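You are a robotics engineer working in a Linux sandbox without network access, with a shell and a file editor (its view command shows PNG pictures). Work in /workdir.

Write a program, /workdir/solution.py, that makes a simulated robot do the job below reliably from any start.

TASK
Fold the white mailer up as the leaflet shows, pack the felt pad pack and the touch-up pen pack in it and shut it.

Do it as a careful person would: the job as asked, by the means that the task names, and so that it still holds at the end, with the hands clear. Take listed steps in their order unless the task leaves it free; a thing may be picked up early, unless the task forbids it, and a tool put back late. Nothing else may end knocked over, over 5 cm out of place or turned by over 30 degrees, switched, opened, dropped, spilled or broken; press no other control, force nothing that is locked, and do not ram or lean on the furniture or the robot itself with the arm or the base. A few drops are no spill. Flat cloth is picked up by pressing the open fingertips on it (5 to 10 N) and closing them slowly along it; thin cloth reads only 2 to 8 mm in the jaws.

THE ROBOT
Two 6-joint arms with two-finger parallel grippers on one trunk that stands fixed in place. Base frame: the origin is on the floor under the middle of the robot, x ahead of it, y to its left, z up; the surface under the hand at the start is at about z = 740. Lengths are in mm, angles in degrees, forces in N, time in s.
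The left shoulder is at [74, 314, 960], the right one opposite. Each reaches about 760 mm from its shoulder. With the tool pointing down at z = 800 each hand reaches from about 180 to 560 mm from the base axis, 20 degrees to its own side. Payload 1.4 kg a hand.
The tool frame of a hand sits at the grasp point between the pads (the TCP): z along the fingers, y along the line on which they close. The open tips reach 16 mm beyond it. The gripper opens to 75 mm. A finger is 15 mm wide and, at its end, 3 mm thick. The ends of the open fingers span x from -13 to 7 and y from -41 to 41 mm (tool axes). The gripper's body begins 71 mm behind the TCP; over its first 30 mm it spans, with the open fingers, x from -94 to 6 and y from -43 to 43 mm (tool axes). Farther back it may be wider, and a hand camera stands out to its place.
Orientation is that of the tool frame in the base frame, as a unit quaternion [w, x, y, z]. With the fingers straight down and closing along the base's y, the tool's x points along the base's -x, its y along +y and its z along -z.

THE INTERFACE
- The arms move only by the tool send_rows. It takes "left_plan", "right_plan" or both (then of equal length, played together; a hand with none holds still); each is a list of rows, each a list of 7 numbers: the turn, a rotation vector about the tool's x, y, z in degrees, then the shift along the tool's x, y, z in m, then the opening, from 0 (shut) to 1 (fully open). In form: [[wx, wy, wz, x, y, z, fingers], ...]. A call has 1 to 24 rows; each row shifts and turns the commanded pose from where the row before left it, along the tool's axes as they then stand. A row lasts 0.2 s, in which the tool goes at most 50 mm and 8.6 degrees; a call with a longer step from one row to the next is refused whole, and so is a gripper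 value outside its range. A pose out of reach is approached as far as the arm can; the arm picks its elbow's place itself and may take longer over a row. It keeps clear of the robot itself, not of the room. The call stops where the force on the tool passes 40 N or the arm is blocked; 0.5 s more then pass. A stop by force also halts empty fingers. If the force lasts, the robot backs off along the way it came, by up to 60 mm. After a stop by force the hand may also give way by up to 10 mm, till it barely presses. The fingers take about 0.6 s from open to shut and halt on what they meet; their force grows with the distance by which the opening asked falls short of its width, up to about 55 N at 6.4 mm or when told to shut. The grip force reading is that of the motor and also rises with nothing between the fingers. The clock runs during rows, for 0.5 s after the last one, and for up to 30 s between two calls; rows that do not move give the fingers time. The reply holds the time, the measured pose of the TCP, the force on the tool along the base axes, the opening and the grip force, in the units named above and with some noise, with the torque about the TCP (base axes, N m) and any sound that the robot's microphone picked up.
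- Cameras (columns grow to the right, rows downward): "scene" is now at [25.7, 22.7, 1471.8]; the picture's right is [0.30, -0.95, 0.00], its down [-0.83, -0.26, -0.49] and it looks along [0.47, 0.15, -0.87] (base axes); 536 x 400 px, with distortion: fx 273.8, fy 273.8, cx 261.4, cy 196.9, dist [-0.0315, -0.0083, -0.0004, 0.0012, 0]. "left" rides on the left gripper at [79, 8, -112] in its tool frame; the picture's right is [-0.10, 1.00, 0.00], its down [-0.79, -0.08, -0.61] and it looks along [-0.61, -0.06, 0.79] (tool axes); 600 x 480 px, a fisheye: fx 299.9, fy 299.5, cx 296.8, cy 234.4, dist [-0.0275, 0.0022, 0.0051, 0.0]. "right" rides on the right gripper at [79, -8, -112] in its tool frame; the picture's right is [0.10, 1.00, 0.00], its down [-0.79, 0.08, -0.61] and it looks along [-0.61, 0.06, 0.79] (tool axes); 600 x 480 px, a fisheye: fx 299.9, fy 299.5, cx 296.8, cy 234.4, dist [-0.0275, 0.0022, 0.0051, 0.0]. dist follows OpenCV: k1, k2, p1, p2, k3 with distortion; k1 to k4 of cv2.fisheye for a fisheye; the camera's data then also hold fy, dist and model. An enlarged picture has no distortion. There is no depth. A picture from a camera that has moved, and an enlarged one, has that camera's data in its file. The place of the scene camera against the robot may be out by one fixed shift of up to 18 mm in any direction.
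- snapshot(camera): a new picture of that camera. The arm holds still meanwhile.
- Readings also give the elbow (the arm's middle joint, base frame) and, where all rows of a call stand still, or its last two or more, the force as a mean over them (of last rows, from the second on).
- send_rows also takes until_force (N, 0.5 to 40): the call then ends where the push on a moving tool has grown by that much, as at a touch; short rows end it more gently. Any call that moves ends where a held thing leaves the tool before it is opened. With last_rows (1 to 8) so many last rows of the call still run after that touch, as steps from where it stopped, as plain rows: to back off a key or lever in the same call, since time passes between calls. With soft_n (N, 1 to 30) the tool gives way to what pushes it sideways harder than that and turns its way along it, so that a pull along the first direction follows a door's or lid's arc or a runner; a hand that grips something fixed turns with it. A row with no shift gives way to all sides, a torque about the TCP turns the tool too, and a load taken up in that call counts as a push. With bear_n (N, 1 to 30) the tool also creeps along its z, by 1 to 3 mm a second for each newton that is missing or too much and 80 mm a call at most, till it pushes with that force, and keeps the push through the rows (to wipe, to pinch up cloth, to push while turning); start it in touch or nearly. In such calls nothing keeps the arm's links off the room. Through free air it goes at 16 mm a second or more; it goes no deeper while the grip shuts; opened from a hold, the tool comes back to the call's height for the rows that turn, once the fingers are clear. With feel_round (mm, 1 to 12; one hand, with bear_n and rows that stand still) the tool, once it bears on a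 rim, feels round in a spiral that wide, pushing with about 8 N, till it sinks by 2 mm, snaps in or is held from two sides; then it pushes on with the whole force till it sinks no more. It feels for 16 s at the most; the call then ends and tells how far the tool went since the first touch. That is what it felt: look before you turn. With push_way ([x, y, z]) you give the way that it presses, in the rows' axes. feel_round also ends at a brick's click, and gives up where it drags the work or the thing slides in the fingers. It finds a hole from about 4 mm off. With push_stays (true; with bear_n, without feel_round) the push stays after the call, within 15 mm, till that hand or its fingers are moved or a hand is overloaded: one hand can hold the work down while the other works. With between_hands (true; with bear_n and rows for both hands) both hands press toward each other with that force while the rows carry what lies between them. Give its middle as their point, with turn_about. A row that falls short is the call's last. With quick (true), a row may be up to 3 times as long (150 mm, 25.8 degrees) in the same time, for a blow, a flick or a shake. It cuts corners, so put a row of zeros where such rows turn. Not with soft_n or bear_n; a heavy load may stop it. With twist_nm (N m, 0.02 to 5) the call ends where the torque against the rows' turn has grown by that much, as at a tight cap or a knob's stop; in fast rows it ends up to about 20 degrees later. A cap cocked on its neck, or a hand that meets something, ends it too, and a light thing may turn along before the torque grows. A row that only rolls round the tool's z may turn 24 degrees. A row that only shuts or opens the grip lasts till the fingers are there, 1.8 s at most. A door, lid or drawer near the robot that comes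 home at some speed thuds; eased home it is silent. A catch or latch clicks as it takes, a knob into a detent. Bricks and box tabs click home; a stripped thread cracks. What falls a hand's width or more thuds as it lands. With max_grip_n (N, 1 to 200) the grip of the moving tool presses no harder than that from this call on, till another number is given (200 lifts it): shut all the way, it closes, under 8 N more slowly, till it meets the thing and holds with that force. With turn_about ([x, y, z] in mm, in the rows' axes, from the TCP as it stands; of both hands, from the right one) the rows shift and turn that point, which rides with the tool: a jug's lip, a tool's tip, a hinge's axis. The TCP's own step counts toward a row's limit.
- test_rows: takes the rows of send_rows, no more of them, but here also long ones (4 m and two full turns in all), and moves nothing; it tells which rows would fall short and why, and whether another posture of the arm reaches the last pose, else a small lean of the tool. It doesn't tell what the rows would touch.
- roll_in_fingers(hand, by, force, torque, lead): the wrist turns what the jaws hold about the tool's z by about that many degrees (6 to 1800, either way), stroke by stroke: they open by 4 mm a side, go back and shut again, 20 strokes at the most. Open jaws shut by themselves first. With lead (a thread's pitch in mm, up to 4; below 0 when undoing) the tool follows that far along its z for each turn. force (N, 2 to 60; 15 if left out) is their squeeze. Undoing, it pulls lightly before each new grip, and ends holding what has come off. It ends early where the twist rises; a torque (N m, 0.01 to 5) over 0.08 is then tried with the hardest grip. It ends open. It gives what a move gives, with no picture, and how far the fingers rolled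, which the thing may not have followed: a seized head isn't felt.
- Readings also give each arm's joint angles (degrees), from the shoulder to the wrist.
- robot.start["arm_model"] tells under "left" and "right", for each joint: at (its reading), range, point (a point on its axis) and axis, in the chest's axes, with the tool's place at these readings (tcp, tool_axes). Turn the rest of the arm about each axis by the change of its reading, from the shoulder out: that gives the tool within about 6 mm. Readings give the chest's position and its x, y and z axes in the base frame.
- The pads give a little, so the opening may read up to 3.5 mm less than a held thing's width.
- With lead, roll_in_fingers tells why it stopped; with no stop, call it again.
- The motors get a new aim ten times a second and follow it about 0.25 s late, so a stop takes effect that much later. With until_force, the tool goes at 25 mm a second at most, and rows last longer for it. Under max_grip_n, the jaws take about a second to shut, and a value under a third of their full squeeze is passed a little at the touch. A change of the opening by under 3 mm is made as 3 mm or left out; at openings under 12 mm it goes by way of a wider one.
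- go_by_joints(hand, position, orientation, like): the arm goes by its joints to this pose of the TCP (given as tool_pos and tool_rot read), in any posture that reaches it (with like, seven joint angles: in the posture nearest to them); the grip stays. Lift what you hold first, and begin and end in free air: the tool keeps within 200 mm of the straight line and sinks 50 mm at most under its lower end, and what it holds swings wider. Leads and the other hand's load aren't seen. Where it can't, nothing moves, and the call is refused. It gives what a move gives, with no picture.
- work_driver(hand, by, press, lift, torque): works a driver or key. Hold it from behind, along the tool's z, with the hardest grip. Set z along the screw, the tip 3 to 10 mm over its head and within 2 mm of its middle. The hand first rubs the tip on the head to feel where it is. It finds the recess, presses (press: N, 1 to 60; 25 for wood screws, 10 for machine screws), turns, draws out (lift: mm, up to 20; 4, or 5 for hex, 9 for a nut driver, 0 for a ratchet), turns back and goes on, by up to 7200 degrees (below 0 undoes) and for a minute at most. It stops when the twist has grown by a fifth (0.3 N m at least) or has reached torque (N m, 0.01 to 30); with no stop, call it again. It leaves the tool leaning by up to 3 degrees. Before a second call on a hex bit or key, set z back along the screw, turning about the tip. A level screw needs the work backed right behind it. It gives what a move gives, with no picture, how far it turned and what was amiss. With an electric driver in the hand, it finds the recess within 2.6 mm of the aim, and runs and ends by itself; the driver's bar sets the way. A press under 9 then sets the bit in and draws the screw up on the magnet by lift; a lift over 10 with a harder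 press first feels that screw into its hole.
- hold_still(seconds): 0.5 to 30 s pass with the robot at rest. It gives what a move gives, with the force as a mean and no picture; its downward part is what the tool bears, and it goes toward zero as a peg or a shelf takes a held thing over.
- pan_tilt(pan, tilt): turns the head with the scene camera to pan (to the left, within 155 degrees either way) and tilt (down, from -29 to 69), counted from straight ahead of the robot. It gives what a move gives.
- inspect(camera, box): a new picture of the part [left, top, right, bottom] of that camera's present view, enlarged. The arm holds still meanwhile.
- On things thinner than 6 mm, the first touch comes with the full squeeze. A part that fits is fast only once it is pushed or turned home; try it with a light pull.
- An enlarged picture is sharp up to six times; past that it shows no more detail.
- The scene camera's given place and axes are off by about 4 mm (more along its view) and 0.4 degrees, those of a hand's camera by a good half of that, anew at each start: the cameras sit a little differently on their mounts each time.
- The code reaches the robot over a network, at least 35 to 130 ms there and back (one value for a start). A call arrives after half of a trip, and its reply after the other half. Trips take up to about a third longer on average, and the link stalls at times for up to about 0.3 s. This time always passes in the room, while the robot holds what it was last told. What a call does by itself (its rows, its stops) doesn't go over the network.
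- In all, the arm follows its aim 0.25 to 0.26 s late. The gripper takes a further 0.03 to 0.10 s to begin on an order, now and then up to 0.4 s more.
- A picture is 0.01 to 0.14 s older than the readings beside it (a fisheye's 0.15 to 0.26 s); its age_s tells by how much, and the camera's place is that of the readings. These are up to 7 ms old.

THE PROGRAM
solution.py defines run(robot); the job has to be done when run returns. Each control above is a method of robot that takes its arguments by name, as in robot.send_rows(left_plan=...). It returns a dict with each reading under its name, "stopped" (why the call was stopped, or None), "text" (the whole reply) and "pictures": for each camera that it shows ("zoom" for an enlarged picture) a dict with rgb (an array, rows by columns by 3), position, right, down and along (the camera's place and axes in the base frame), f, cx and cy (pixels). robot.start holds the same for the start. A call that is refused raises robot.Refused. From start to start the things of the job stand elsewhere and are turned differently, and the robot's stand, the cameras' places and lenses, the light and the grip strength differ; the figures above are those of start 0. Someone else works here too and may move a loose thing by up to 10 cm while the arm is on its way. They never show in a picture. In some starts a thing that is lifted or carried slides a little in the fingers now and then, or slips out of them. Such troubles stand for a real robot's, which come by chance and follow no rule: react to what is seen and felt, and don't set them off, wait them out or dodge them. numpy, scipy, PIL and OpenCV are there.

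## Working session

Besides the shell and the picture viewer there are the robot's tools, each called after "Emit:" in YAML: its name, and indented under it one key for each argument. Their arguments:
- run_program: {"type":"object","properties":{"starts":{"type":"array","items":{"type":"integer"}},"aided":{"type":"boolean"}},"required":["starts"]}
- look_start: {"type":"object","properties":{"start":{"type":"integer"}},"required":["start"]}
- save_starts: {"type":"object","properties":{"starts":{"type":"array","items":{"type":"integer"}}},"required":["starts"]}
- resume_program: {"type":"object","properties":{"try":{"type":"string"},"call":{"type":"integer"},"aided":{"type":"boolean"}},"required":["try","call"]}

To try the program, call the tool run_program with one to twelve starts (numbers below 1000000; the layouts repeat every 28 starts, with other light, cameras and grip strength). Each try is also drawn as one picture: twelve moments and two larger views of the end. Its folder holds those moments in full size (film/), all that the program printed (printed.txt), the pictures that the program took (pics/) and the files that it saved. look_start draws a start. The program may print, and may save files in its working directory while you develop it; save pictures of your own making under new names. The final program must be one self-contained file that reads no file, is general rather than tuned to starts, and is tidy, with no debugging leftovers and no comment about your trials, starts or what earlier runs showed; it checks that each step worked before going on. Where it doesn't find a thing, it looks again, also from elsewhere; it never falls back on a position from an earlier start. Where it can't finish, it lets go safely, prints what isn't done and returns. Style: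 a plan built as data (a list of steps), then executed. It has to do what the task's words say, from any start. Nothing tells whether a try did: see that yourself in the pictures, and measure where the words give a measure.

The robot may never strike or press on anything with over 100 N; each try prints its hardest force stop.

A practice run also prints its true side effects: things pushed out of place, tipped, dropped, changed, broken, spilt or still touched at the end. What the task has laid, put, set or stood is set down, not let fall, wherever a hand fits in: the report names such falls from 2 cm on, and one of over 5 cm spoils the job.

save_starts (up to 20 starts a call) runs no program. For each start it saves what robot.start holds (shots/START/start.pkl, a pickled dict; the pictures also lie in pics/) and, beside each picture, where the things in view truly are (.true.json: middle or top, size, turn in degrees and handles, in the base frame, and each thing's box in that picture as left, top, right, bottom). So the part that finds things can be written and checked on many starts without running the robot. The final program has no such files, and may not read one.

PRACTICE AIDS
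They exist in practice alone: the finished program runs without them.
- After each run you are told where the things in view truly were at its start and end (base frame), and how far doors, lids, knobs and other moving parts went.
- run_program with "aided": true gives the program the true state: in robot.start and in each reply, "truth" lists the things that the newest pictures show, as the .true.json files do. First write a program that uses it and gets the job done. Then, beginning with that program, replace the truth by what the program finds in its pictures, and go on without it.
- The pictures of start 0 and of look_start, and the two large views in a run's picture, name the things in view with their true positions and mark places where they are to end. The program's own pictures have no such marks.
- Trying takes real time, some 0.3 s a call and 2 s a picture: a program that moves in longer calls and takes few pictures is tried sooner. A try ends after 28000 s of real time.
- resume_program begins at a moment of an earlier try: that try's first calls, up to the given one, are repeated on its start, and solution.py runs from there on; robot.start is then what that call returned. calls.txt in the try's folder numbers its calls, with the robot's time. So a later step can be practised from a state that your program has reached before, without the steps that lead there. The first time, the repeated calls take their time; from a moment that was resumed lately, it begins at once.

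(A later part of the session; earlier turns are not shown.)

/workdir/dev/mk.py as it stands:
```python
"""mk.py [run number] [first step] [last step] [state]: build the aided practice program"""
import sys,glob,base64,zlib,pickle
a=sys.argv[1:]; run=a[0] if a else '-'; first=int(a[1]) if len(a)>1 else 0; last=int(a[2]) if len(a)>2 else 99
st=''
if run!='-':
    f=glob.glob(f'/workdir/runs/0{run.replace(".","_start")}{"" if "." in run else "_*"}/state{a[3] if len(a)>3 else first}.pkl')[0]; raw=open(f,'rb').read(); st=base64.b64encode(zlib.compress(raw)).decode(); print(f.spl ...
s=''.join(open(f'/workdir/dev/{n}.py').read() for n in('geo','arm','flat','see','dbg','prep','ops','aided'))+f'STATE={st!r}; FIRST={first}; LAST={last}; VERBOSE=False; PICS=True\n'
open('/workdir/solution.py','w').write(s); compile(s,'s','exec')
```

```bash
cd /workdir/dev; cat flat.py see.py dbg.py aided.py
```

```text
def fit_flat(pic, place, spread, reaches=(40, 25, 14, 8, 4, 3, 3)):
    """Fit the flat blank's outline. place(x) gives the camera's and the blank's pose."""
    blue = cv2.GaussianBlur(pic['rgb'][:, :, 2].astype('f4'), (0, 0), .7)
    dark = cv2.dilate(cv2.erode((pic['rgb'].max(2) < 85).astype('u1'), np.ones((7, 7))), np.ones((15, 15)))
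    dark = dark.astype('f4')
    P, x = EDGE_POINT + [0, 0, CARD / 2], np.zeros(len(spread))
    for reach in reaches:
        C, T = place(x)
        uv = project(pic, C, at(T, P))
        n = unit(project(pic, C, at(T, P + np.cross([0, 0, 1], EDGE_NORMAL))) - uv)[:, ::-1] * [1, -1]
        n *= np.sign(((project(pic, C, at(T, P + EDGE_NORMAL)) - uv) * n).sum(1))[:, None]
        s = np.arange(-reach - 1, reach + 1.1, .5)
        profile = sample(blue, uv[:, None] + n[:, None] * s[:, None])
        drop, s = (profile[:, :-4] - profile[:, 4:]) * (profile[:, :-4] > 110), s[2:-2]
        k = np.clip(np.argmax(drop * np.exp(-.5 * (s / reach) ** 2), 1), 1, len(s) - 2)
        a, b, c = (drop[np.arange(len(k)), k + i] for i in (-1, 0, 1))
        found = uv + n * (s[k] + .5 * np.clip(.5 * (a - c) / (a - 2 * b + c - 1e-6), -1, 1))[:, None]
        ok = (b > 20) & (uv > 4).all(1) & (uv < np.array(blue.shape[::-1]) - 4).all(1)
        ok &= (sample(dark, found) < .1) & (sample(dark, uv) < .1)

        def misfit(x):
            C, T = place(x)
            return np.r_[((project(pic, C, at(T, P[ok])) - found[ok]) * n[ok]).sum(1), x / spread * .3]
        fit = least_squares(misfit, x, loss='cauchy', f_scale=max(.4, reach / 6), max_nfev=8)
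        x = fit.x
    good = (np.abs(fit.fun[:ok.sum()]) < 1).sum()
    return *place(x), good, good / max(ok.sum(), 1)


def finger_tips(pic, mount):
    """Pixels of the two open fingertips in a hand camera's picture, or None where they do not stand out."""
    found = []
    s = np.arange(-16, 16.01, .25)
    X, Y = np.meshgrid(s, s)
    for uv in project(pic, mount, TIP_MARKS):
        patch = sample(pic['rgb'].max(2).astype('f4'), np.stack([X, Y], -1) + uv)
        low, high = np.percentile(patch, (6, 65))
        labels = cv2.connectedComponents((patch < (low + high) / 2).astype('u1'))[1]
        finger = labels == np.bincount(labels[-1][labels[-1] > 0], minlength=2).argmax()
        end = finger & (Y < Y[finger].min() + 3)
        if high - low < 60 or not 12 < end.sum() / 16 < 22:
            return None
        found.append(uv + [X[end].mean(), Y[end].mean()])
    return np.array(found)


TIP_MARKS = np.array([[5.2, -39.4, 14.3], [5.2, 39.4, 14.3]])


def fit_mount(pics, mount):
    """The hand camera's pose in the tool frame, from where it sees the fingertips."""
    tips = [t for t in (finger_tips(pic, mount) for pic in pics) if t is not None]
    if not tips:
        return mount
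    tips, spread = np.median(tips, 0), np.array([2, 2, 2, .25, .25, .25])
    fit = least_squares(lambda x: np.r_[(project(pics[0], nudge(mount, x), TIP_MARKS) - tips).ravel() / .3,
                                        x / spread], np.zeros(6))
    return nudge(mount, fit.x)


# ---------------------------------------------------------------- seeing
TABLE = 740.0
FLOOR = TABLE + 1.4
CUBE = np.array(list(itertools.product((-.5, .5), repeat=3)))
PACKS = {'felt pad pack': np.array([75., 45, 17]), 'pen pack': np.array([115., 28, 17])}


def on_table(x, y, yaw=0., z=FLOOR):
    return pose([x, y, z], rot(Z, yaw))


def heading(T):
    return np.degrees(np.arctan2(T[1, 0], T[0, 0]))


def slid(T, v):
    """Pose T shifted by v[:2] and turned by v[2] on the table."""
    return nudge(T, [v[0], v[1], 0, 0, 0, v[2]])


class View:
    """A picture, with its colours measured against those of the table top."""

    def __init__(self, pic, camera, wood=None):
        self.pic, self.camera = pic, camera
        rgb = cv2.GaussianBlur(pic['rgb'].astype('f4'), (0, 0), .7)
        r, g, b = rgb.reshape(-1, 3)[::7].T
        self.wood = np.median(rgb.reshape(-1, 3)[::7][(r > 90) & (b < .72 * r) & (g > .66 * r)], 0) if wood is None else wood
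        self.r, self.g, self.b = np.moveaxis(rgb / self.wood, -1, 0)
        self.card = self.b - .7 * self.r
        self.white = np.clip((self.b - 1.25) / .45, 0, 1)
        hand = (self.r < .55) & (self.b > 1.4 * self.r) & (self.b < 2.6 * self.r)
        self.hidden = cv2.dilate(cv2.erode(hand.astype('u1'), np.ones((9, 9))), np.ones((17, 17))).astype('f4')

    def pixels(self, P):
        return project(self.pic, self.camera, P)

    def shows(self, uv):
        inside = (uv > 3).all(-1) & (uv < np.array(self.r.shape[::-1]) - 4).all(-1)
        return inside & (sample(self.hidden, uv) < .1)

    def tint(self, name):
        """How much each pixel looks like this pack, from 0 to 1: its top and sides, and its colour alone."""
        green = (self.g + .03) / (self.r + .03)
        if name == 'pen pack':
            return (np.clip((.98 - green) / .2, 0, 1),) * 2
        grey = np.median((self.b / (self.r + .01))[self.b > 1.3 * self.r + .02])
        body = np.clip((green - 1.04) / .24, 0, 1) * np.clip((1.15 - self.r) / .25, 0, 1)
        return body, body * np.clip(cv2.GaussianBlur(self.b - grey * self.r, (0, 0), 2) / .08, 0, 1)

    def from_above(self, image, z, step, x=(130, 870), y=(-560, 560)):
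        """The image as a map of the level z: rows run along x, columns along y."""
        x, y = np.arange(*x, step), np.arange(*y, step)
        uv = self.pixels(np.stack(np.broadcast_arrays(x[:, None], y, z), -1)).astype('f4')
        return cv2.remap(image.astype('f4'), uv[..., 0], uv[..., 1], cv2.INTER_LINEAR), x, y


def best_match(chart, x, y, shape, yaws, margin):
    """Where on a chart the polygons shape(yaw) are filled best, with the least of anything around them."""
    step, best = x[1] - x[0], (-np.inf, None)
    half = int((max(np.hypot(*p.T).max() for yaw in yaws for p in shape(yaw)) + margin) / step) + 1
    chart = cv2.copyMakeBorder(chart, half, half, half, half, cv2.BORDER_CONSTANT, value=0)
    for yaw in yaws:
        body = np.zeros((2 * half + 1,) * 2, 'f4')
        for p in shape(yaw):
            cv2.fillPoly(body, [((p / step + half)[:, ::-1] * 16).astype('i4')], 1, shift=4)
        rim = cv2.dilate(body, np.ones((int(margin / step) * 2 + 1,) * 2)) - body
        score = (cv2.matchTemplate(chart, body / body.sum(), cv2.TM_CCORR)
                 - cv2.matchTemplate(np.abs(chart), rim / rim.sum(), cv2.TM_CCORR))
        i, j = np.unravel_index(score.argmax(), score.shape)
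        if score[i, j] > best[0]:
            best = score[i, j], (x[i], y[j], yaw)
    return best


def spot_blank(view):
    """Rough pose of the flat blank anywhere on the table, or None."""
    def outline(yaw):
        return [panel[3] @ rot(Z, yaw)[:2, :2].T for panel in PANELS.values()]
    score, place = best_match(*view.from_above(view.white, TABLE + CARD, 4.), outline, range(0, 360, 3), 16)
    return on_table(*place) if score > .55 else None


def spot_pack(view, name):
    """Pose of a pack that lies anywhere on the table, or None."""
    size, (body, colour) = PACKS[name], view.tint(name)
    corners, middle = CUBE * size, TABLE + size[2] / 2

    def silhouette(yaw, slant=np.zeros(2)):
        P = corners @ rot(Z, yaw).T
        return [cv2.convexHull((P[:, :2] + P[:, 2:] * slant).astype('f4'))[:, 0]]

    def filled(tint, step, *window):
        chart, x, y = view.from_above(tint, middle, step, *window)
        chart = cv2.morphologyEx(chart, cv2.MORPH_CLOSE, np.ones((int(8 / step) * 2 + 1,) * 2))
        return chart - .6 * (1 - chart) * view.from_above(view.white, middle, step, *window)[0], x, y
    score, (x, y, yaw) = best_match(*filled(colour, 3.), silhouette, range(0, 180, 6), 15)
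    if score < .5:
        return None
    slant = ([x, y] - view.camera[:2, 3]) / (view.camera[2, 3] - middle)
    score, place = best_match(*filled(body, .7, (x - 90, x + 90), (y - 90, y + 90)), lambda a: silhouette(a, slant),
                              yaw + np.arange(-12, 12.1, 1.5), 9)
    return on_table(*place, middle) if score > .55 else None


def spot_table_edge(view):
    """How far ahead of the robot the table top begins."""
    chart, x, y = view.from_above(view.r * (view.b < 1.25 * view.r), TABLE, 2.)
    level = np.percentile(chart[:, np.abs(y) < 480], 70, axis=1)
    top = level > .85 * np.median(level[(x > 360) & (x < 460)])
    return x[np.argmax(np.convolve(top, np.ones(25), 'valid') == 25)]


def spot_leaflet(view, blank, edge):
    """The near left corner of the leaflet's stand, or None."""
    chart, x, y = view.from_above((view.b > 1.3) & (view.b > 1.45 * view.r), TABLE, 3.)
    chart = (chart > .5) & (x[:, None] > edge + 150) & (x[:, None] < edge + 500) & (y < 100) & (y > -400)
    covered = np.zeros(chart.shape, 'u1')
    for panel in PANELS.values():
        outline = at(blank, np.c_[panel[3], np.zeros(len(panel[3]))])[:, :2]
        cv2.fillPoly(covered, [((outline - [x[0], y[0]]) / 3)[:, ::-1].round().astype('i4')], 1)
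    chart = cv2.morphologyEx(chart.astype('u1'), cv2.MORPH_CLOSE, np.ones((3, 3))) > cv2.dilate(covered, np.ones((7, 7)))
    _, labels, stats, _ = cv2.connectedComponentsWithStats(cv2.morphologyEx(chart.astype('u1'), cv2.MORPH_OPEN, np.ones((5, 5))))
    if len(stats) < 2 or stats[1:, 4].max() < 600:
        return None
    i, j = np.nonzero(labels == 1 + stats[1:, 4].argmax())
    near = np.percentile(x[i], 1)
    return np.array([near, np.percentile(y[j][x[i] < near + 50], 99.5)])


class Eyes:
    """The head camera, held still over the table."""

    def __init__(self, rig):
        self.rig, self.levelling = rig, np.eye(4)
        rig.call('pan_tilt', pan=0, tilt=60)
        self.whole = self.wide()

    def view(self, pic, wood=None):
        return View(pic, self.levelling @ camera_pose(pic), wood)

    def wide(self):
        return self.view(self.rig.call('snapshot', camera='scene')['pictures']['scene'])

    def zoom(self, points, margin=9):
        """An enlarged picture that holds these points."""
        uv, size = self.whole.pixels(points), np.array(self.whole.r.shape[::-1])
        half = size * max(1 / 12, *((np.ptp(uv, axis=0) / 2 + margin) / size))
        middle = np.clip((uv.min(0) + uv.max(0)) / 2, half, size - half)
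        box = [int(v) for v in (*(middle - half), *(middle + half))]
        return self.view(self.rig.call('inspect', camera='scene', box=box)['pictures']['zoom'], self.whole.wood)

    def blank(self, level=False):
        """Pose of the flat blank, or None. It lies level, so it can also show how the camera is tilted."""
        self.whole = self.wide()
        rough = spot_blank(self.whole)
        if rough is None:
            return None
        view = self.zoom(at(rough, EDGE_POINT))
        place = (lambda x: nudge(rough, x)) if level else (lambda x: slid(rough, x))
        _, T, count, share = fit_flat(view.pic, lambda x: (view.camera, place(x)),
                                      np.array([9, 9, 12, .5, .5, 3] if level else [9, 9, 3.]), (12, 8, 4, 3, 3))
        if count < 120 or share < .7:
            return None
        flat = on_table(*T[:2, 3], heading(T))
        self.levelling = flat @ inv(T) @ self.levelling
        return flat


import pickle, time, base64, zlib
np.set_printoptions(precision=1, suppress=True, linewidth=170)
NAMES={'front wall':'front','back wall':'back','lid':'lid','tuck flap':'tuck',**{s+a:s+b for s in('left ','right ') for a,b in(('front ear','front ear'),('back ear','back ear'),('lid wing','wing'),('outer wall','outer'),('wall top','top'),('inner wall','inner'))}}
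def truth(r):
    return {NAMES.get(k,k):t for t in r.get('truth',[]) for k in[t['name'].replace('white mailer ','')]}
def true_box(r,old=None):
    th=truth(r)
    if 'white mailer' not in th: return old
    m=th['white mailer']; nm={'front':(-51.5,0),'back':(51.5,0),'left outer':(0,93),'right outer':(0,-93)}
    A=[(v,th[k]['pivot'][:2]) for k,v in nm.items() if k in th]+[((0,0),m['centre'][:2])]
    x=least_squares(lambda x:np.r_[np.ravel([at(pose([x[0],x[1],0],rot([0,0,1],x[2])),[*a,0])[:2]-b for a,b in A]),x[2]-m['yaw']-90],[*m['centre'][:2],m['yaw']+90]).x
    return pose([*x[:2],741.4],rot([0,0,1],x[2]))
def fine(r):
    th=truth(r); m=th.get('white mailer',{})
    return ' '.join(f"{''.join(w[0] for w in k.split()) if ' ' in k else k}={t['now']:.0f}" for k,t in sorted(th.items()) if 'now' in t and abs(t['now'])>1.5)+(f" @{m['centre'][0]:.0f},{m['centre'][1]:.0f},{m['centre'][2]:.0f} y{m['yaw']+90:.0f} t{m['tilt']}" if m else '')


DATA=[]
def _record(self,view,tag):
    r=self.rig.reply; th=truth(r); self.true_folds.update({k:t['now'] for k,t in th.items() if 'now' in t}); self.true=true_box(r,self.true)
    DATA.append(dict(call=self.rig.calls,step=self.step,tag=tag,folds=dict(self.true_folds),seen=[k for k in th if k in PANELS],box=self.gauge@self.true,prior=(self.box,dict(self.folds)),levelling=self.eyes.levelling,wood=self.eyes.whole.wood,
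        arms={n:(a.true_chain(a.q),a.width) for n,a in self.rig.arms.items()},packs={k:(t['centre'],t['yaw'],t.get('tilt')) for k,t in th.items() if k[-4:]=='pack'},gauge=self.gauge))
    pickle.dump(DATA,open('data.pkl','wb'))
def _zoom(self,tag):
    poses=panel_poses(self.box,{**self.folds,**self.true_folds}); view=self.eyes.zoom(np.concatenate([at(poses[n],EDGE_POINT[EDGE_PANEL==k]) for k,n in enumerate(PANELS)])); _record(self,view,tag); return view
def _log(self,tag,pic=False):
    if pic and PICS: _zoom(self,tag)
    o=' '.join(f"{a.name[0]}{at(inv(self.box)@a.now,END).round().astype(int)}w{a.width:.0f}" for a in self.rig.moved if at(a.now,END)[2]<920)
    line=f"  {self.rig.calls} {tag}: {news(self)} | {o}"; LOG.append(line); open('log.txt','w').write('\n'.join(LOG))
    if VERBOSE: print(line)
LOG=[]
def news(self):
    now=fine(self.rig.reply).split(); seen=SEEN.copy(); SEEN.update({re.match('[a-z]+=|.',w).group():w for w in now})
    return ' '.join(w for w in now if w not in seen.values())
SEEN={}
_play=Rig.play
def _played(self,plans,**k):
    self.moved=list(plans); return _play(self,plans,**k)
Rig.play=_played
def brief(f): return ' '.join(f"{''.join(w[0] for w in k.split()) if ' ' in k else k}={v:.0f}" for k,v in f.items() if abs(v)>1.5)
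def _look(self):
    _zoom(self,'look'); self.folds.update(self.true_folds); self.box=self.gauge@self.true
    LOG.append(f'  look {self.box[:2,3]} {heading(self.box):.1f} {brief(self.folds)}')
Job.log,Job.look=_log,_look
_find=Bench.find_blank
def _found(self,level=False):
    _find(self,level); self.true=true_box(self.rig.reply); old=getattr(self,'gauge',None); self.gauge=self.box@inv(self.true)
    LOG.append(f'  blank {self.box[:2,3]} {heading(self.box):.1f} off {gap(self.true,self.box)[0]} {gap(self.true,self.box)[1][2]:.1f}')
Bench.find_blank=_found
_sight=Bench.sight
def _sighted(self,a,**k):
    self.rig.settle(); N=a.now; ok=_sight(self,a,**k); LOG.append(f'  sight {a.name} {ok} {gap(N,a.now)[0]} {gap(N,a.now)[1]}'); return ok
Bench.sight=_sighted
_call=Rig.call
def _counted(self,c,**k):
    self.calls+=1; r=_call(self,c,**k)
    extra={k for k in set(r)-KNOWN if not any(w in k for w in('joints allow','mean force','times; it','taken'))}
    if extra or r.get('stopped'): LOG.append(f"    {self.calls} {({k:str(r[k])[:80] for k in extra})} {r.get('stopped')}")
    return r
KNOWN={h+k for h in HANDS for k in('_tool_pos','_tool_rot','_force','_moment','_gripper_width','_grasp_force','_joint angles','_elbow')}|{'time','text','stopped','pictures','truth','chest position','chest axes','head pan, tilt'}
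Rig.call=_counted; Rig.calls=0; Rig.moved=[]
def dump(job):
    e=job.eyes
    return {'arms':{n:a.__dict__ for n,a in job.rig.arms.items()},'job':{k:v for k,v in job.__dict__.items() if k not in('rig','left','right','eyes')},
            'eyes':e and ({k:v for k,v in e.whole.pic.items() if k!='rgb'},e.levelling,e.whole.wood),'calls':job.rig.calls}
def restore(robot,st):
    job=Job.__new__(Job); rig=job.rig=Rig.__new__(Rig); rig.robot=robot; rig.reply=robot.start; rig.arms={}; rig.heard=set(); rig.moved=[]
    for n,d in st['arms'].items(): rig.arms[n]=Arm.__new__(Arm); rig.arms[n].__dict__.update(d)
    job.left=rig.left=rig.arms['left']; job.right=rig.right=rig.arms['right']; job.__dict__.update(st['job']); rig.calls=st['calls']
    e=job.eyes=Eyes.__new__(Eyes); pic,e.levelling,wood=st['eyes']; e.rig=rig; e.whole=e.view({**pic,'rgb':np.full((400,536,3),200,'u1')},wood)
    return job
def run(robot):
    if STATE: job=restore(robot,pickle.loads(zlib.decompress(base64.b64decode(STATE))))
    else: job=Job(robot); job.true_folds={}
    try:
        for k,(name,*args) in list(enumerate(PLAN))[FIRST:LAST]:
            pickle.dump(dump(job),open(f'state{k}.pkl','wb')); LOG.append(f'== {k} {name} {args} call {job.rig.calls}'); job.step=k
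            if name=='park':
                job.find_pack(args[0],job.rig.arms[args[1]]); LOG.append(f'  pack {job.packs[args[0]][:2,3]}')
                if job.parked(args[0]): continue
            getattr(job,name)(*[job.rig.arms.get(a,a) for a in args])
            if name=='survey': LOG.append(f'  edge {job.edge} leaflet {job.leaflet} place {job.place[:2,3]}')
        pickle.dump(dump(job),open(f'state{k+1}.pkl','wb'))
    except Trouble as e: print('TROUBLE',k,name,e); LOG.append(f'TROUBLE {e}'); job.log('end',True)
    finally: open('log.txt','w').write('\n'.join(LOG))
    print('end call',job.rig.calls,brief(job.folds))
```

```bash
cd /workdir/dev; python mk.py 59 4 5; cat dry.py util.py mont.py; ls ../runs | tail
```

```text
059_start10 call 45
"""dry.py first last [x y yaw] [s:start] [p:rows] [l:limit]: clearances along the plan, offline"""
import sys,pickle,inspect,json,numpy as np,cv2,body
exec(''.join(open(f'/workdir/dev/{n}.py').read() for n in('geo','arm','flat','see')))
for n in('prep','ops'): exec(compile(open(f'/workdir/dev/{n}.py').read(),n,'exec'))
np.set_printoptions(precision=0,suppress=True,linewidth=170)
opt=lambda k,d:([v[2:] for v in sys.argv[1:] if v[:2]==k+':']+[d])[0]
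a=[v for v in sys.argv[1:] if ':' not in v]; first,last=int(a[0]),int(a[1]); cx,cy,yaw=map(float,a[2:5]) if len(a)>2 else(440,20,0)
want=[int(k) for k in opt('p','-1').split(',')]; LIM=float(opt('l',6)); S=opt('s',None)
exec(opt('x','pass'))
class Robot: start=pickle.load(open(f'/workdir/shots/{S or 6}/start.pkl','rb'))
job=Job(Robot); job.box=job.place=on_table(cx,cy,yaw); job.leaflet=np.array([cx+90,cy-195]); job.edge=200; state={'tilt':0.}; queue=[]; row=0; step=-1; ims=[]; LOW=[]
job.packs={'felt pad pack':on_table(cx-20,cy-405,40,748.5),'pen pack':on_table(cx-20,cy+405,70,748.5)}
if S:
    th={t['name']:t for c in('left','right','scene') for t in json.load(open(f'/workdir/shots/{S}/pics/000_{c}.true.json'))['things']}
    job.box=on_table(*th['white mailer']['centre'][:2],th['white mailer']['yaw']+90)
    job.packs={k:on_table(*th[n]['centre'][:2],th[n]['yaw'],748.5) for k,n in(('felt pad pack',)*2,('pen pack','touch-up pen pack'))}
    pic=Robot.start['pictures']['scene']; v=View(pic,camera_pose(pic)); job.edge=spot_table_edge(v); job.leaflet=spot_leaflet(v,job.box,job.edge)
    job.leaflet=np.array([job.edge+300.,-110])
    while job.room(job.box)<40 and job.leaflet[0]<job.edge+400: job.leaflet+=[5,-10]
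    if S=='10': job.leaflet=np.array([544,-107.])
    job.place=on_table(np.median([job.edge+128,440,job.leaflet[0]-100]),max(20,job.leaflet[1]+195)); print('START',S,'edge',job.edge,'leaflet',job.leaflet,'place',job.place[:2,3])
HP='tip finger carriage body motor lug cam stalk'.split()
ROOM=[('chest',body.Hull(body.cube((-70,125),(-230,230),(860,915))),np.eye(4)),('plate',body.Hull(body.cube((-70,125),(-420,420),(880,905))),np.eye(4)),
      ('leaflet',body.Hull(np.array([(x,y,z) for y in(0,-420) for x,z in((0,0),(134,265),(193,0))],float)),pose([*job.leaflet,740]))]
def note(self,paths,k,n):
    new={}
    for p in paths.values():
        if k<len(p) and isinstance(p[k],tuple): new.update(next((v for v in p[k] if isinstance(v,dict)),{}))
    old=dict(state); state.update(new)
    queue.extend({key:old.get(key,0)+(v-old.get(key,0))*t for key,v in state.items()} for t in np.arange(1,n+1)/n)
def play(self,plans,**kw):
    global row
    near={}; n=max(map(len,plans.values())); r0=row; margin=(99,'')
    for i in range(n):
        for a,p in plans.items(): a.goal_q,a.grip,a.push=p[i]; a.q=a.goal_q; a.reading=a.chain(a.q)[0]; a.width=a.grip if a.grip or not HELD.get(a) else PACKS[HELD[a]][1]
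        st=dict(queue[min(i,len(queue)-1)]); row+=1
        if not first<=step<=last: continue
        B=job.box
        if st['tilt']: B=B@hinge(np.array([51.5,0,0]),Y,st['tilt']); st['back']=max(st['tilt'],st.get('back',0))
        ps={a:body.parts(a,a.goal_q,a.width) for a in self.arms.values()}
        for a,T in REL.items(): ps[a].append(('pack',PK[HELD[a]],a.goal@T))
        d=body.vs_parts(*ps.values(),36); d={k:v-(8 if all(n.rstrip('+-') in HP for n in k) else 28) for k,v in d.items()}
        d={('L'+k[0],'R'+k[1]):v for k,v in d.items()}
        for a in ps:
            if a not in plans and not any(queue[0].get(k)!=queue[-1].get(k) for k in queue[-1]): continue
            e={**body.vs_box(ps[a],B,st,LIM),**body.vs_table(ps[a]),**body.vs_parts([p for p in ps[a] if p[0]!='upper'],ROOM+[(k[:3],PK[k],T) for k,T in job.packs.items() if k!=HELD.get(a)],20)}
            d.update({(a.name[0].upper()+m,t):v for (m,t),v in e.items() if not((m[:3]=='tip' and t not in('leaflet','fel','pen') and PLAN[step][0]!='pack_in' or m in('pack','tip+','tip-') and t in('table','floor')) and v>-2.5)})
            m=np.minimum(a.q-a.range[:,0],a.range[:,1]-a.q); margin=min(margin,(m.min(),f'{a.name[0]}J{m.argmin()+1}'))
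        for k,v in d.items():
            if v<LIM and v<near.get(k,(99,))[0]: near[k]=(v,row)
        if row in want:
            it=body.scene(B,st,*ps.values())+[(PK[k],T,(0,200,0)) for k,T in job.packs.items() if k not in HELD.values()]; ims.append(np.hstack([body.draw(it,az,el,job.box[:3,3]+[0,0,70],1.0,(500,380)) for az,el in((180,12),(180,90),(110,15))])); cv2.putText(ims[-1],str(row),(3,15),0,.5,0)
    queue.clear()
    best={}
    for (m,t),(v,r) in sorted(near.items(),key=lambda t:t[1]): best.setdefault((m[0],t.rstrip('+-')),f'{m}/{t}:{v:.0f}@{r}')
    if near or margin[0]<5: print(f'   {[f.filename[0]+str(f.lineno) for f in inspect.stack() if f.filename in("ops","prep")][-1]} rows {r0+1}-{row}:',' '.join(list(best.values())[:5]),f'{margin[1]} margin {margin[0]:.0f}' if margin[0]<5 else '')
HELD,REL={},{}; PK={k:body.Hull(body.cube(*[(-v/2,v/2) for v in s])) for k,s in PACKS.items()}
Rig.note,Rig.play=note,play; Rig.call=lambda *a,**k:{}
Arm.now=property(lambda a:a.goal); Job.sight=lambda s,a,**k:a.sightings.append(0) or True
Job.find_blank=lambda *a,**k:None; Job.survey=lambda s:s.clear_view(); Job.find_pack=lambda s,n,a:s.packs[n]; Job.pack_in_hand_view=lambda s,a,n:s.packs[n]
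_take,_stroke,_pull=Job.take,Job.stroke,Job.pull_in
def take(s,a,n,w): HELD[a]=n; way=_take(s,a,n,w); REL[a]=inv(a.goal)@s.packs[n]; return way
def pull(s,a,p): print('   pull in'); _pull(s,a,p); s.packs[HELD[a]]=pose(-90*unit((p[:3,3]-a.points[0])*[1,1,0]))@p
def stroke(s,r):
    p=_stroke(s,r); s.next=r[len(p[s.left])-2]; print('   stroke to',s.next[:2,3],round(heading(s.next)),'room',round(min(map(s.room,r)))); return p
def log(s,tag,*a):
    if tag[:6]=='stroke': s.box=s.next
    if tag=='shove': s.packs['pen pack']=pose([-27,0,0])@s.packs['pen pack']
    if tag in('down','set'):
        for arm in list(REL): T=arm.goal@REL.pop(arm); s.packs[HELD[arm]]=on_table(*T[:2,3],heading(T),748.5+3*(tag=='set')); 
Job.take,Job.stroke,Job.log,Job.pull_in=take,stroke,log,pull
Job.look=lambda s:s.folds.update({k:v for k,v in state.items() if k!='tilt'})
try:
    for step,(name,*args) in list(enumerate(PLAN))[:last+1]:
        if step<first and step in(1,2,3,4,5): continue
        if step>=first and not S: print(step,name,args,'row',row)
        HELD.clear()
        if name=='park' and job.parked(args[0]): continue
        getattr(job,name)(*[job.rig.arms.get(a,a) for a in args])
        if name=='park': print('   parked',args[0],job.packs[args[0]][:2,3],job.parked(args[0]))
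except Trouble as e: print('TROUBLE',e,[f.filename+str(f.lineno) for f in inspect.trace() if f.filename in('ops','prep')])
if ims: cv2.imwrite('/tmp/m.png',np.vstack(ims))
import numpy as np, cv2, json
def load(f):
    c=json.load(open(f[:-4]+'.json')); c={k:(np.array(v) if isinstance(v,list) else v) for k,v in c.items()}
    c['rgb']=cv2.imread(f)[:,:,::-1].copy(); return c
def proj(c,P):
    P=np.asarray(P,float)-c['position']; z=P@c['along']; x=P@c['right']/z; y=P@c['down']/z
    if c.get('model')=='fisheye':
        X=P@c['right'];Y=P@c['down'];r=np.hypot(X,Y)+1e-9; t=np.arctan2(r,z); k=c['dist']
        td=t*(1+k[0]*t**2+k[1]*t**4+k[2]*t**6+k[3]*t**8); x=X/r*td; y=Y/r*td
    elif c.get('model')=='radial':
        k1,k2,p1,p2,k3=c['dist']; r2=x*x+y*y; g=1+k1*r2+k2*r2**2+k3*r2**3
        x,y=x*g+2*p1*x*y+p2*(r2+2*x*x),y*g+p1*(r2+2*y*y)+2*p2*x*y
    return np.stack([x*c['f']+c['cx'],y*c.get('fy',c['f'])+c['cy']],-1)
def rect(c,o,ex,ey,xr,yr,s):
    X,Y=np.meshgrid(np.arange(xr[0]*s,xr[1]*s)/s,np.arange(yr[1]*s,yr[0]*s,-1)/s)
    uv=proj(c,np.array(o)+X[...,None]*ex+Y[...,None]*ey).astype(np.float32)
    return cv2.remap(c['rgb'],uv[...,0],uv[...,1],cv2.INTER_CUBIC)
def grid(im,xr,yr,s,step=10):
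    im=im.copy(); ov=im.copy()
    for x in range(int(np.ceil(xr[0]/step))*step,xr[1],step):
        u=int((x-xr[0])*s); cv2.line(ov,(u,0),(u,im.shape[0]),(255,0,0) if x%50==0 else (0,120,255),1)
        if x%(2*step)==0: cv2.putText(im,str(x),(u+1,10),0,.35,(255,255,0),1);cv2.putText(ov,str(x),(u+1,10),0,.35,(255,255,0),1)
    for y in range(int(np.ceil(yr[0]/step))*step,yr[1],step):
        v=int((yr[1]-y)*s); cv2.line(ov,(0,v),(im.shape[1],v),(255,0,0) if y%50==0 else (0,120,255),1)
        if y%(2*step)==0: cv2.putText(im,str(y),(0,v-1),0,.35,(255,255,0),1);cv2.putText(ov,str(y),(0,v-1),0,.35,(255,255,0),1)
    return cv2.addWeighted(im,.65,ov,.35,0)
def save(im,f='/tmp/m.png'): cv2.imwrite(f,im[:,:,::-1])
import sys,glob
from PIL import Image, ImageDraw
def mont(files,cols=3,out='/tmp/m.png',scale=1.0):
    ims=[Image.open(f).convert('RGB') for f in files]
    w=int(max(i.width for i in ims)*scale); h=int(max(i.height for i in ims)*scale)
    W=Image.new('RGB',(w*min(cols,len(ims)),h*((len(ims)+cols-1)//cols)))
    for k,(im,f) in enumerate(zip(ims,files)):
        im=im.resize((int(im.width*scale),int(im.height*scale)),Image.LANCZOS)
        ImageDraw.Draw(im).text((3,3),f.split('/')[-1],fill=(255,0,0)); W.paste(im,((k%cols)*w,(k//cols)*h))
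    W.save(out)
if __name__=='__main__':
    mont(sys.argv[3:],int(sys.argv[1]),scale=float(sys.argv[2]))
052_start6
053_start6
054_start6
055_start6
056_start10
056_start5
057_start5
058_start5
059_start10
060_start10
```

Emit:
resume_program:
  try: "059_start10"
  call: 45
  aided: true

```text
start 10: the program ran to its end; ended at 200 s after 101 calls; force stops 0; side effects: none; picture: runs/061_start10/film.png
truly, at the start (base frame, mm): white mailer middle [428.0, 120.0, 741.0], turned 158.0 degrees; felt pad pack middle [365.0, -318.0, 748.0], turned -48.0 degrees; white mailer inside top [426.0, 116.0, 743.0], turned 158.0 degrees; touch-up pen pack middle [378.0, 398.0, 748.0], turned 151.0 degrees; white mailer tuck flap middle [339.0, -97.0, 741.0], turned to -0.0 degrees (shut 90.0, open 0.0); white mailer lid middle [367.0, -27.0, 741.0], turned to -0.0 degrees (shut 90.0, open 0.0); white mailer right lid wing middle [272.0, 12.0, 741.0], turned to 0.0 degrees (shut 90.0, open 0.0); white mailer left lid wing middle [462.0, -67.0, 741.0], turned to 0.0 degrees (shut 90.0, open 0.0); white mailer right front ear middle [354.0, 236.0, 741.0], turned to -0.0 degrees (shut 90.0, open 0.0); white mailer back wall middle [397.0, 46.0, 741.0], turned to -0.0 degrees (shut 90.0, open 0.0); white mailer right outer wall middle [315.0, 167.0, 741.0], turned to -0.0 degrees (shut 90.0, open 0.0); white mailer right wall top middle [285.0, 179.0, 741.0], turned to -0.0 degrees (shut 90.0, open 0.0); white mailer right inner wall middle [256.0, 191.0, 741.0], turned to -0.0 degrees (shut 90.0, open 0.0); white mailer right back ear middle [294.0, 90.0, 741.0], turned to 0.0 degrees (shut 90.0, open 0.0); white mailer front wall middle [458.0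, 194.0, 741.0], turned to 0.0 degrees (shut 90.0, open 0.0); white mailer left back ear middle [502.0, 4.0, 741.0], turned to 0.0 degrees (shut 90.0, open 0.0)
truly, at the end (base frame, mm): white mailer middle [402.0, 136.0, 742.0], turned 170.0 degrees; felt pad pack middle [365.0, -318.0, 748.0], turned -48.0 degrees; white mailer inside top [401.0, 133.0, 743.0], turned 170.0 degrees; touch-up pen pack middle [427.0, 481.0, 748.0], turned 151.0 degrees; white mailer front wall middle [416.0, 215.0, 742.0], turned to -0.0 degrees (shut 90.0, open 0.0); white mailer left lid wing middle [474.0, -39.0, 742.0], turned to 0.0 degrees (shut 90.0, open 0.0); white mailer left back ear middle [498.0, 38.0, 742.0], turned to 0.0 degrees (shut 90.0, open 0.0); white mailer right front ear middle [305.0, 235.0, 742.0], turned to 0.0 degrees (shut 90.0, open 0.0); white mailer left front ear middle [526.0, 194.0, 742.0], turned to 0.0 degrees (shut 90.0, open 0.0); white mailer lid middle [373.0, -20.0, 741.0], turned to 0.0 degrees (shut 90.0, open 0.0); white mailer right outer wall middle [281.0, 159.0, 742.0], turned to -0.0 degrees (shut 90.0, open 0.0); white mailer left wall top middle [554.0, 109.0, 742.0], turned to 0.0 degrees (shut 90.0, open 0.0); white mailer left inner wall middle [585.0, 103.0, 742.0], turned to 0.0 degrees (shut 90.0, open 0.0); white mailer left outer wall middle [522.0, 114.0, 742.0], turned to 0.0 degrees (shut 90.0, open 0.0); white mailer tuck flap middle [359.0, -94.0, 742.0], turned to 0.0 degrees (shut 90.0, open 0.0); white mailer back wall middle [387.0, 57.0, 742.0], turned to 0.0 degrees (shut 90.0, open 0.0)
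truly, parts that move: white mailer tuck flap turns from 90 (shut) to 0 (open) degrees: -0 at the start, -0 to -0 on the way, 0 at the end; white mailer lid turns from 90 (shut) to 0 (open) degrees: -0 at the start, -0 to -0 on the way, 0 at the end; white mailer right lid wing turns from 90 (shut) to 0 (open) degrees: 0 at the start, 0 to 0 on the way, 0 at the end; white mailer left lid wing turns from 90 (shut) to 0 (open) degrees: 0 at the start, 0 to 0 on the way, 0 at the end; white mailer right front ear turns from 90 (shut) to 0 (open) degrees: -0 at the start, -0 to -0 on the way, 0 at the end; white mailer back wall turns from 90 (shut) to 0 (open) degrees: -0 at the start, -0 to -0 on the way, 0 at the end; white mailer right outer wall turns from 90 (shut) to 0 (open) degrees: -0 at the start, -0 to -0 on the way, -0 at the end; white mailer right wall top turns from 90 (shut) to 0 (open) degrees: -0 at the start, -0 to -0 on the way, 0 at the end
TROUBLE 4 slide_blank the mailer does not follow the fingers
end call 146
```

```bash
cd /workdir/runs/061_start10; cat log.txt | cut -c1-200; ls pics | head -50
```

```text
== 4 slide_blank [] call 45
  blank [417.2 124.6] -112.6 off [-10.8   4.2   0. ] -0.1
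  sight left True [0.3 1.8 0. ] [-0.3  0.1  0. ]
  sight right True [-2.8 -1.9 -0.8] [0.2 0.5 0.1]
  53 in: @423,122,742 y248 t0 | l[-103    0   -1]w0 r[208  80   0]w0
  54 stroke [ 417.2  124.6 -112.6   12. ]: @418,121,742 y252 | l[-109  -77    0]w0 r[ 96 165   0]w0
  blank [407.5 125.6] -108.1 off [-10.5   4.6   0. ] -0.1
  sight left True [-0.1  0.7  0. ] [-0.1 -0.1  0.1]
  sight right True [-0.2  0.8  0.2] [-0.1  0.  -0. ]
  63 in: @413,123,742 y253 | l[-103    0   -1]w0 r[208  81   0]w0
  64 stroke [ 407.5  125.6 -108.1   12. ]: @414,126,742 y255 | l[-118  -58   -1]w0 r[108 167   1]w0
  blank [403.1 130.5] -105.0 off [-10.5   4.5   0. ] -0.1
  sight left True [ 0.1 -0.3 -0. ] [-0.  -0.1  0. ]
  sight right True [-0.1 -0.1 -0.2] [-0.   0.2  0.1]
  73 in: @408,128,742 y256 | l[-103    0   -1]w0 r[208  80   1]w0
  74 stroke [ 403.1  130.5 -105.    11. ]: @413,130,742 | l[-120  -38    0]w0 r[127 161   2]w0
  blank [402.6 134.5] -104.2 off [-10.8   4.5   0. ] -0.4
  sight left True [-0.3  0.1  0. ] [ 0.1  0.  -0. ]
  sight right True [0.1 0.  0.2] [ 0.  -0.1 -0.1]
  83 in: @407,132,742 | l[-103    0   -1]w0 r[208  80   1]w0
  84 stroke [ 402.6  134.5 -104.2   10. ]: @408,131,742 y258 | l[-115  -41    0]w0 r[129 164   2]w0
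  blank [398.  135.4] -102.2 off [-10.4   4.8   0. ] -0.2
  sight left True [0.1 0.1 0.1] [-0.1  0.1  0. ]
  sight right True [ 0.3 -0.5 -0. ] [0.1 0.  0. ]
  93 in: @403,133,742 | l[-104   -1   -1]w0 r[208  80   1]w0
  94 stroke [ 398.   135.4 -102.2   11. ]: @404,132,742 y259 | l[-116  -36    0]w0 r[131 167   2]w0
  blank [393.8 136.5] -100.9 off [-10.6   4.7   0. ] -0.3
  sight left True [-0.1  0.1 -0.1] [-0.  -0.1 -0. ]
  sight right True [-0.   0.2 -0.3] [-0.  0. -0.]
  103 in: @399,133,742 y260 | l[-103    0   -1]w0 r[208  79   1]w0
  104 stroke [ 393.8  136.5 -100.9   10. ]: @406,135,742 y259 | l[-120  -19    0]w0 r[145 161   2]w0
  blank [395.6 139.7] -101.2 off [-10.4   4.5   0. ] -0.2
  sight left True [-0.  -0.1  0. ] [ 0.   0.  -0.1]
  sight right True [-0.1  0.2  0.2] [-0.  -0.1  0. ]
  113 in: @400,136,742 | l[-103   -1   -1]w0 r[209  80   1]w0
  114 stroke [ 395.6  139.7 -101.2   10. ]: @405,135,742 | l[-116  -21    0]w0 r[148 160   2]w0
  blank [394.4 139.5] -100.9 off [-10.2   4.5   0. ] -0.3
  sight left True [-0.1 -0.  -0.1] [-0.   0.   0.1]
  sight right True [ 0.   0.2 -0. ] [0.  0.1 0.1]
  123 in: @399,136,742 y260 | l[-103    0   -1]w0 r[208  80   1]w0
  124 stroke [ 394.4  139.5 -100.9   10. ]: @406,136,742 y259 | l[-118  -19   -1]w0 r[148 161   2]w0
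  blank [394.8 140.4] -101.0 off [-10.6   4.8   0. ] -0.2
  sight left True [ 0.  -0.2 -0.1] [-0.   0.1 -0. ]
  sight right True [ 0.  -0.2  0.1] [ 0.  -0.1 -0. ]
  133 in: @399,137,742 y260 | l[-102    0    0]w0 r[209  80   1]w0
  134 stroke [ 394.8  140.4 -101.    10. ]: @405,137,742 y259 | l[-117  -20   -1]w0 r[149 160   2]w0
  blank [394.7 141.1] -101.3 off [-10.5   4.5   0. ] -0.4
  sight left True [-0.4  0.2  0.4] [ 0.1 -0.1  0. ]
  sight right True [-0.1  0.  -0. ] [-0.1  0.1  0.1]
  143 in: @400,137,742 | l[-102    1    1]w0 r[209  79   1]w0
  144 stroke [ 394.7  141.1 -101.3   10. ]: @402,136,742 y260 | l[-115  -19    0]w0 r[149 160   2]w0
TROUBLE the mailer does not follow the fingers
  146 end:  | l[-118  -16   61]w0 r[150 161  62]w0
057_scene.json
057_scene.png
058_scene.json
058_scene.png
059_zoom.json
059_zoom.png
063_left.json
063_left.png
064_right.json
064_right.png
071_scene.json
071_scene.png
072_zoom.json
072_zoom.png
075_left.json
075_left.png
076_right.json
076_right.png
083_scene.json
083_scene.png
084_zoom.json
084_zoom.png
087_left.json
087_left.png
088_right.json
088_right.png
095_scene.json
095_scene.png
096_zoom.json
096_zoom.png
099_left.json
099_left.png
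100_right.json
100_right.png
107_scene.json
107_scene.png
108_zoom.json
108_zoom.png
111_left.json
111_left.png
112_right.json
112_right.png
119_scene.json
119_scene.png
120_zoom.json
120_zoom.png
123_left.json
123_left.png
124_right.json
124_right.png
```

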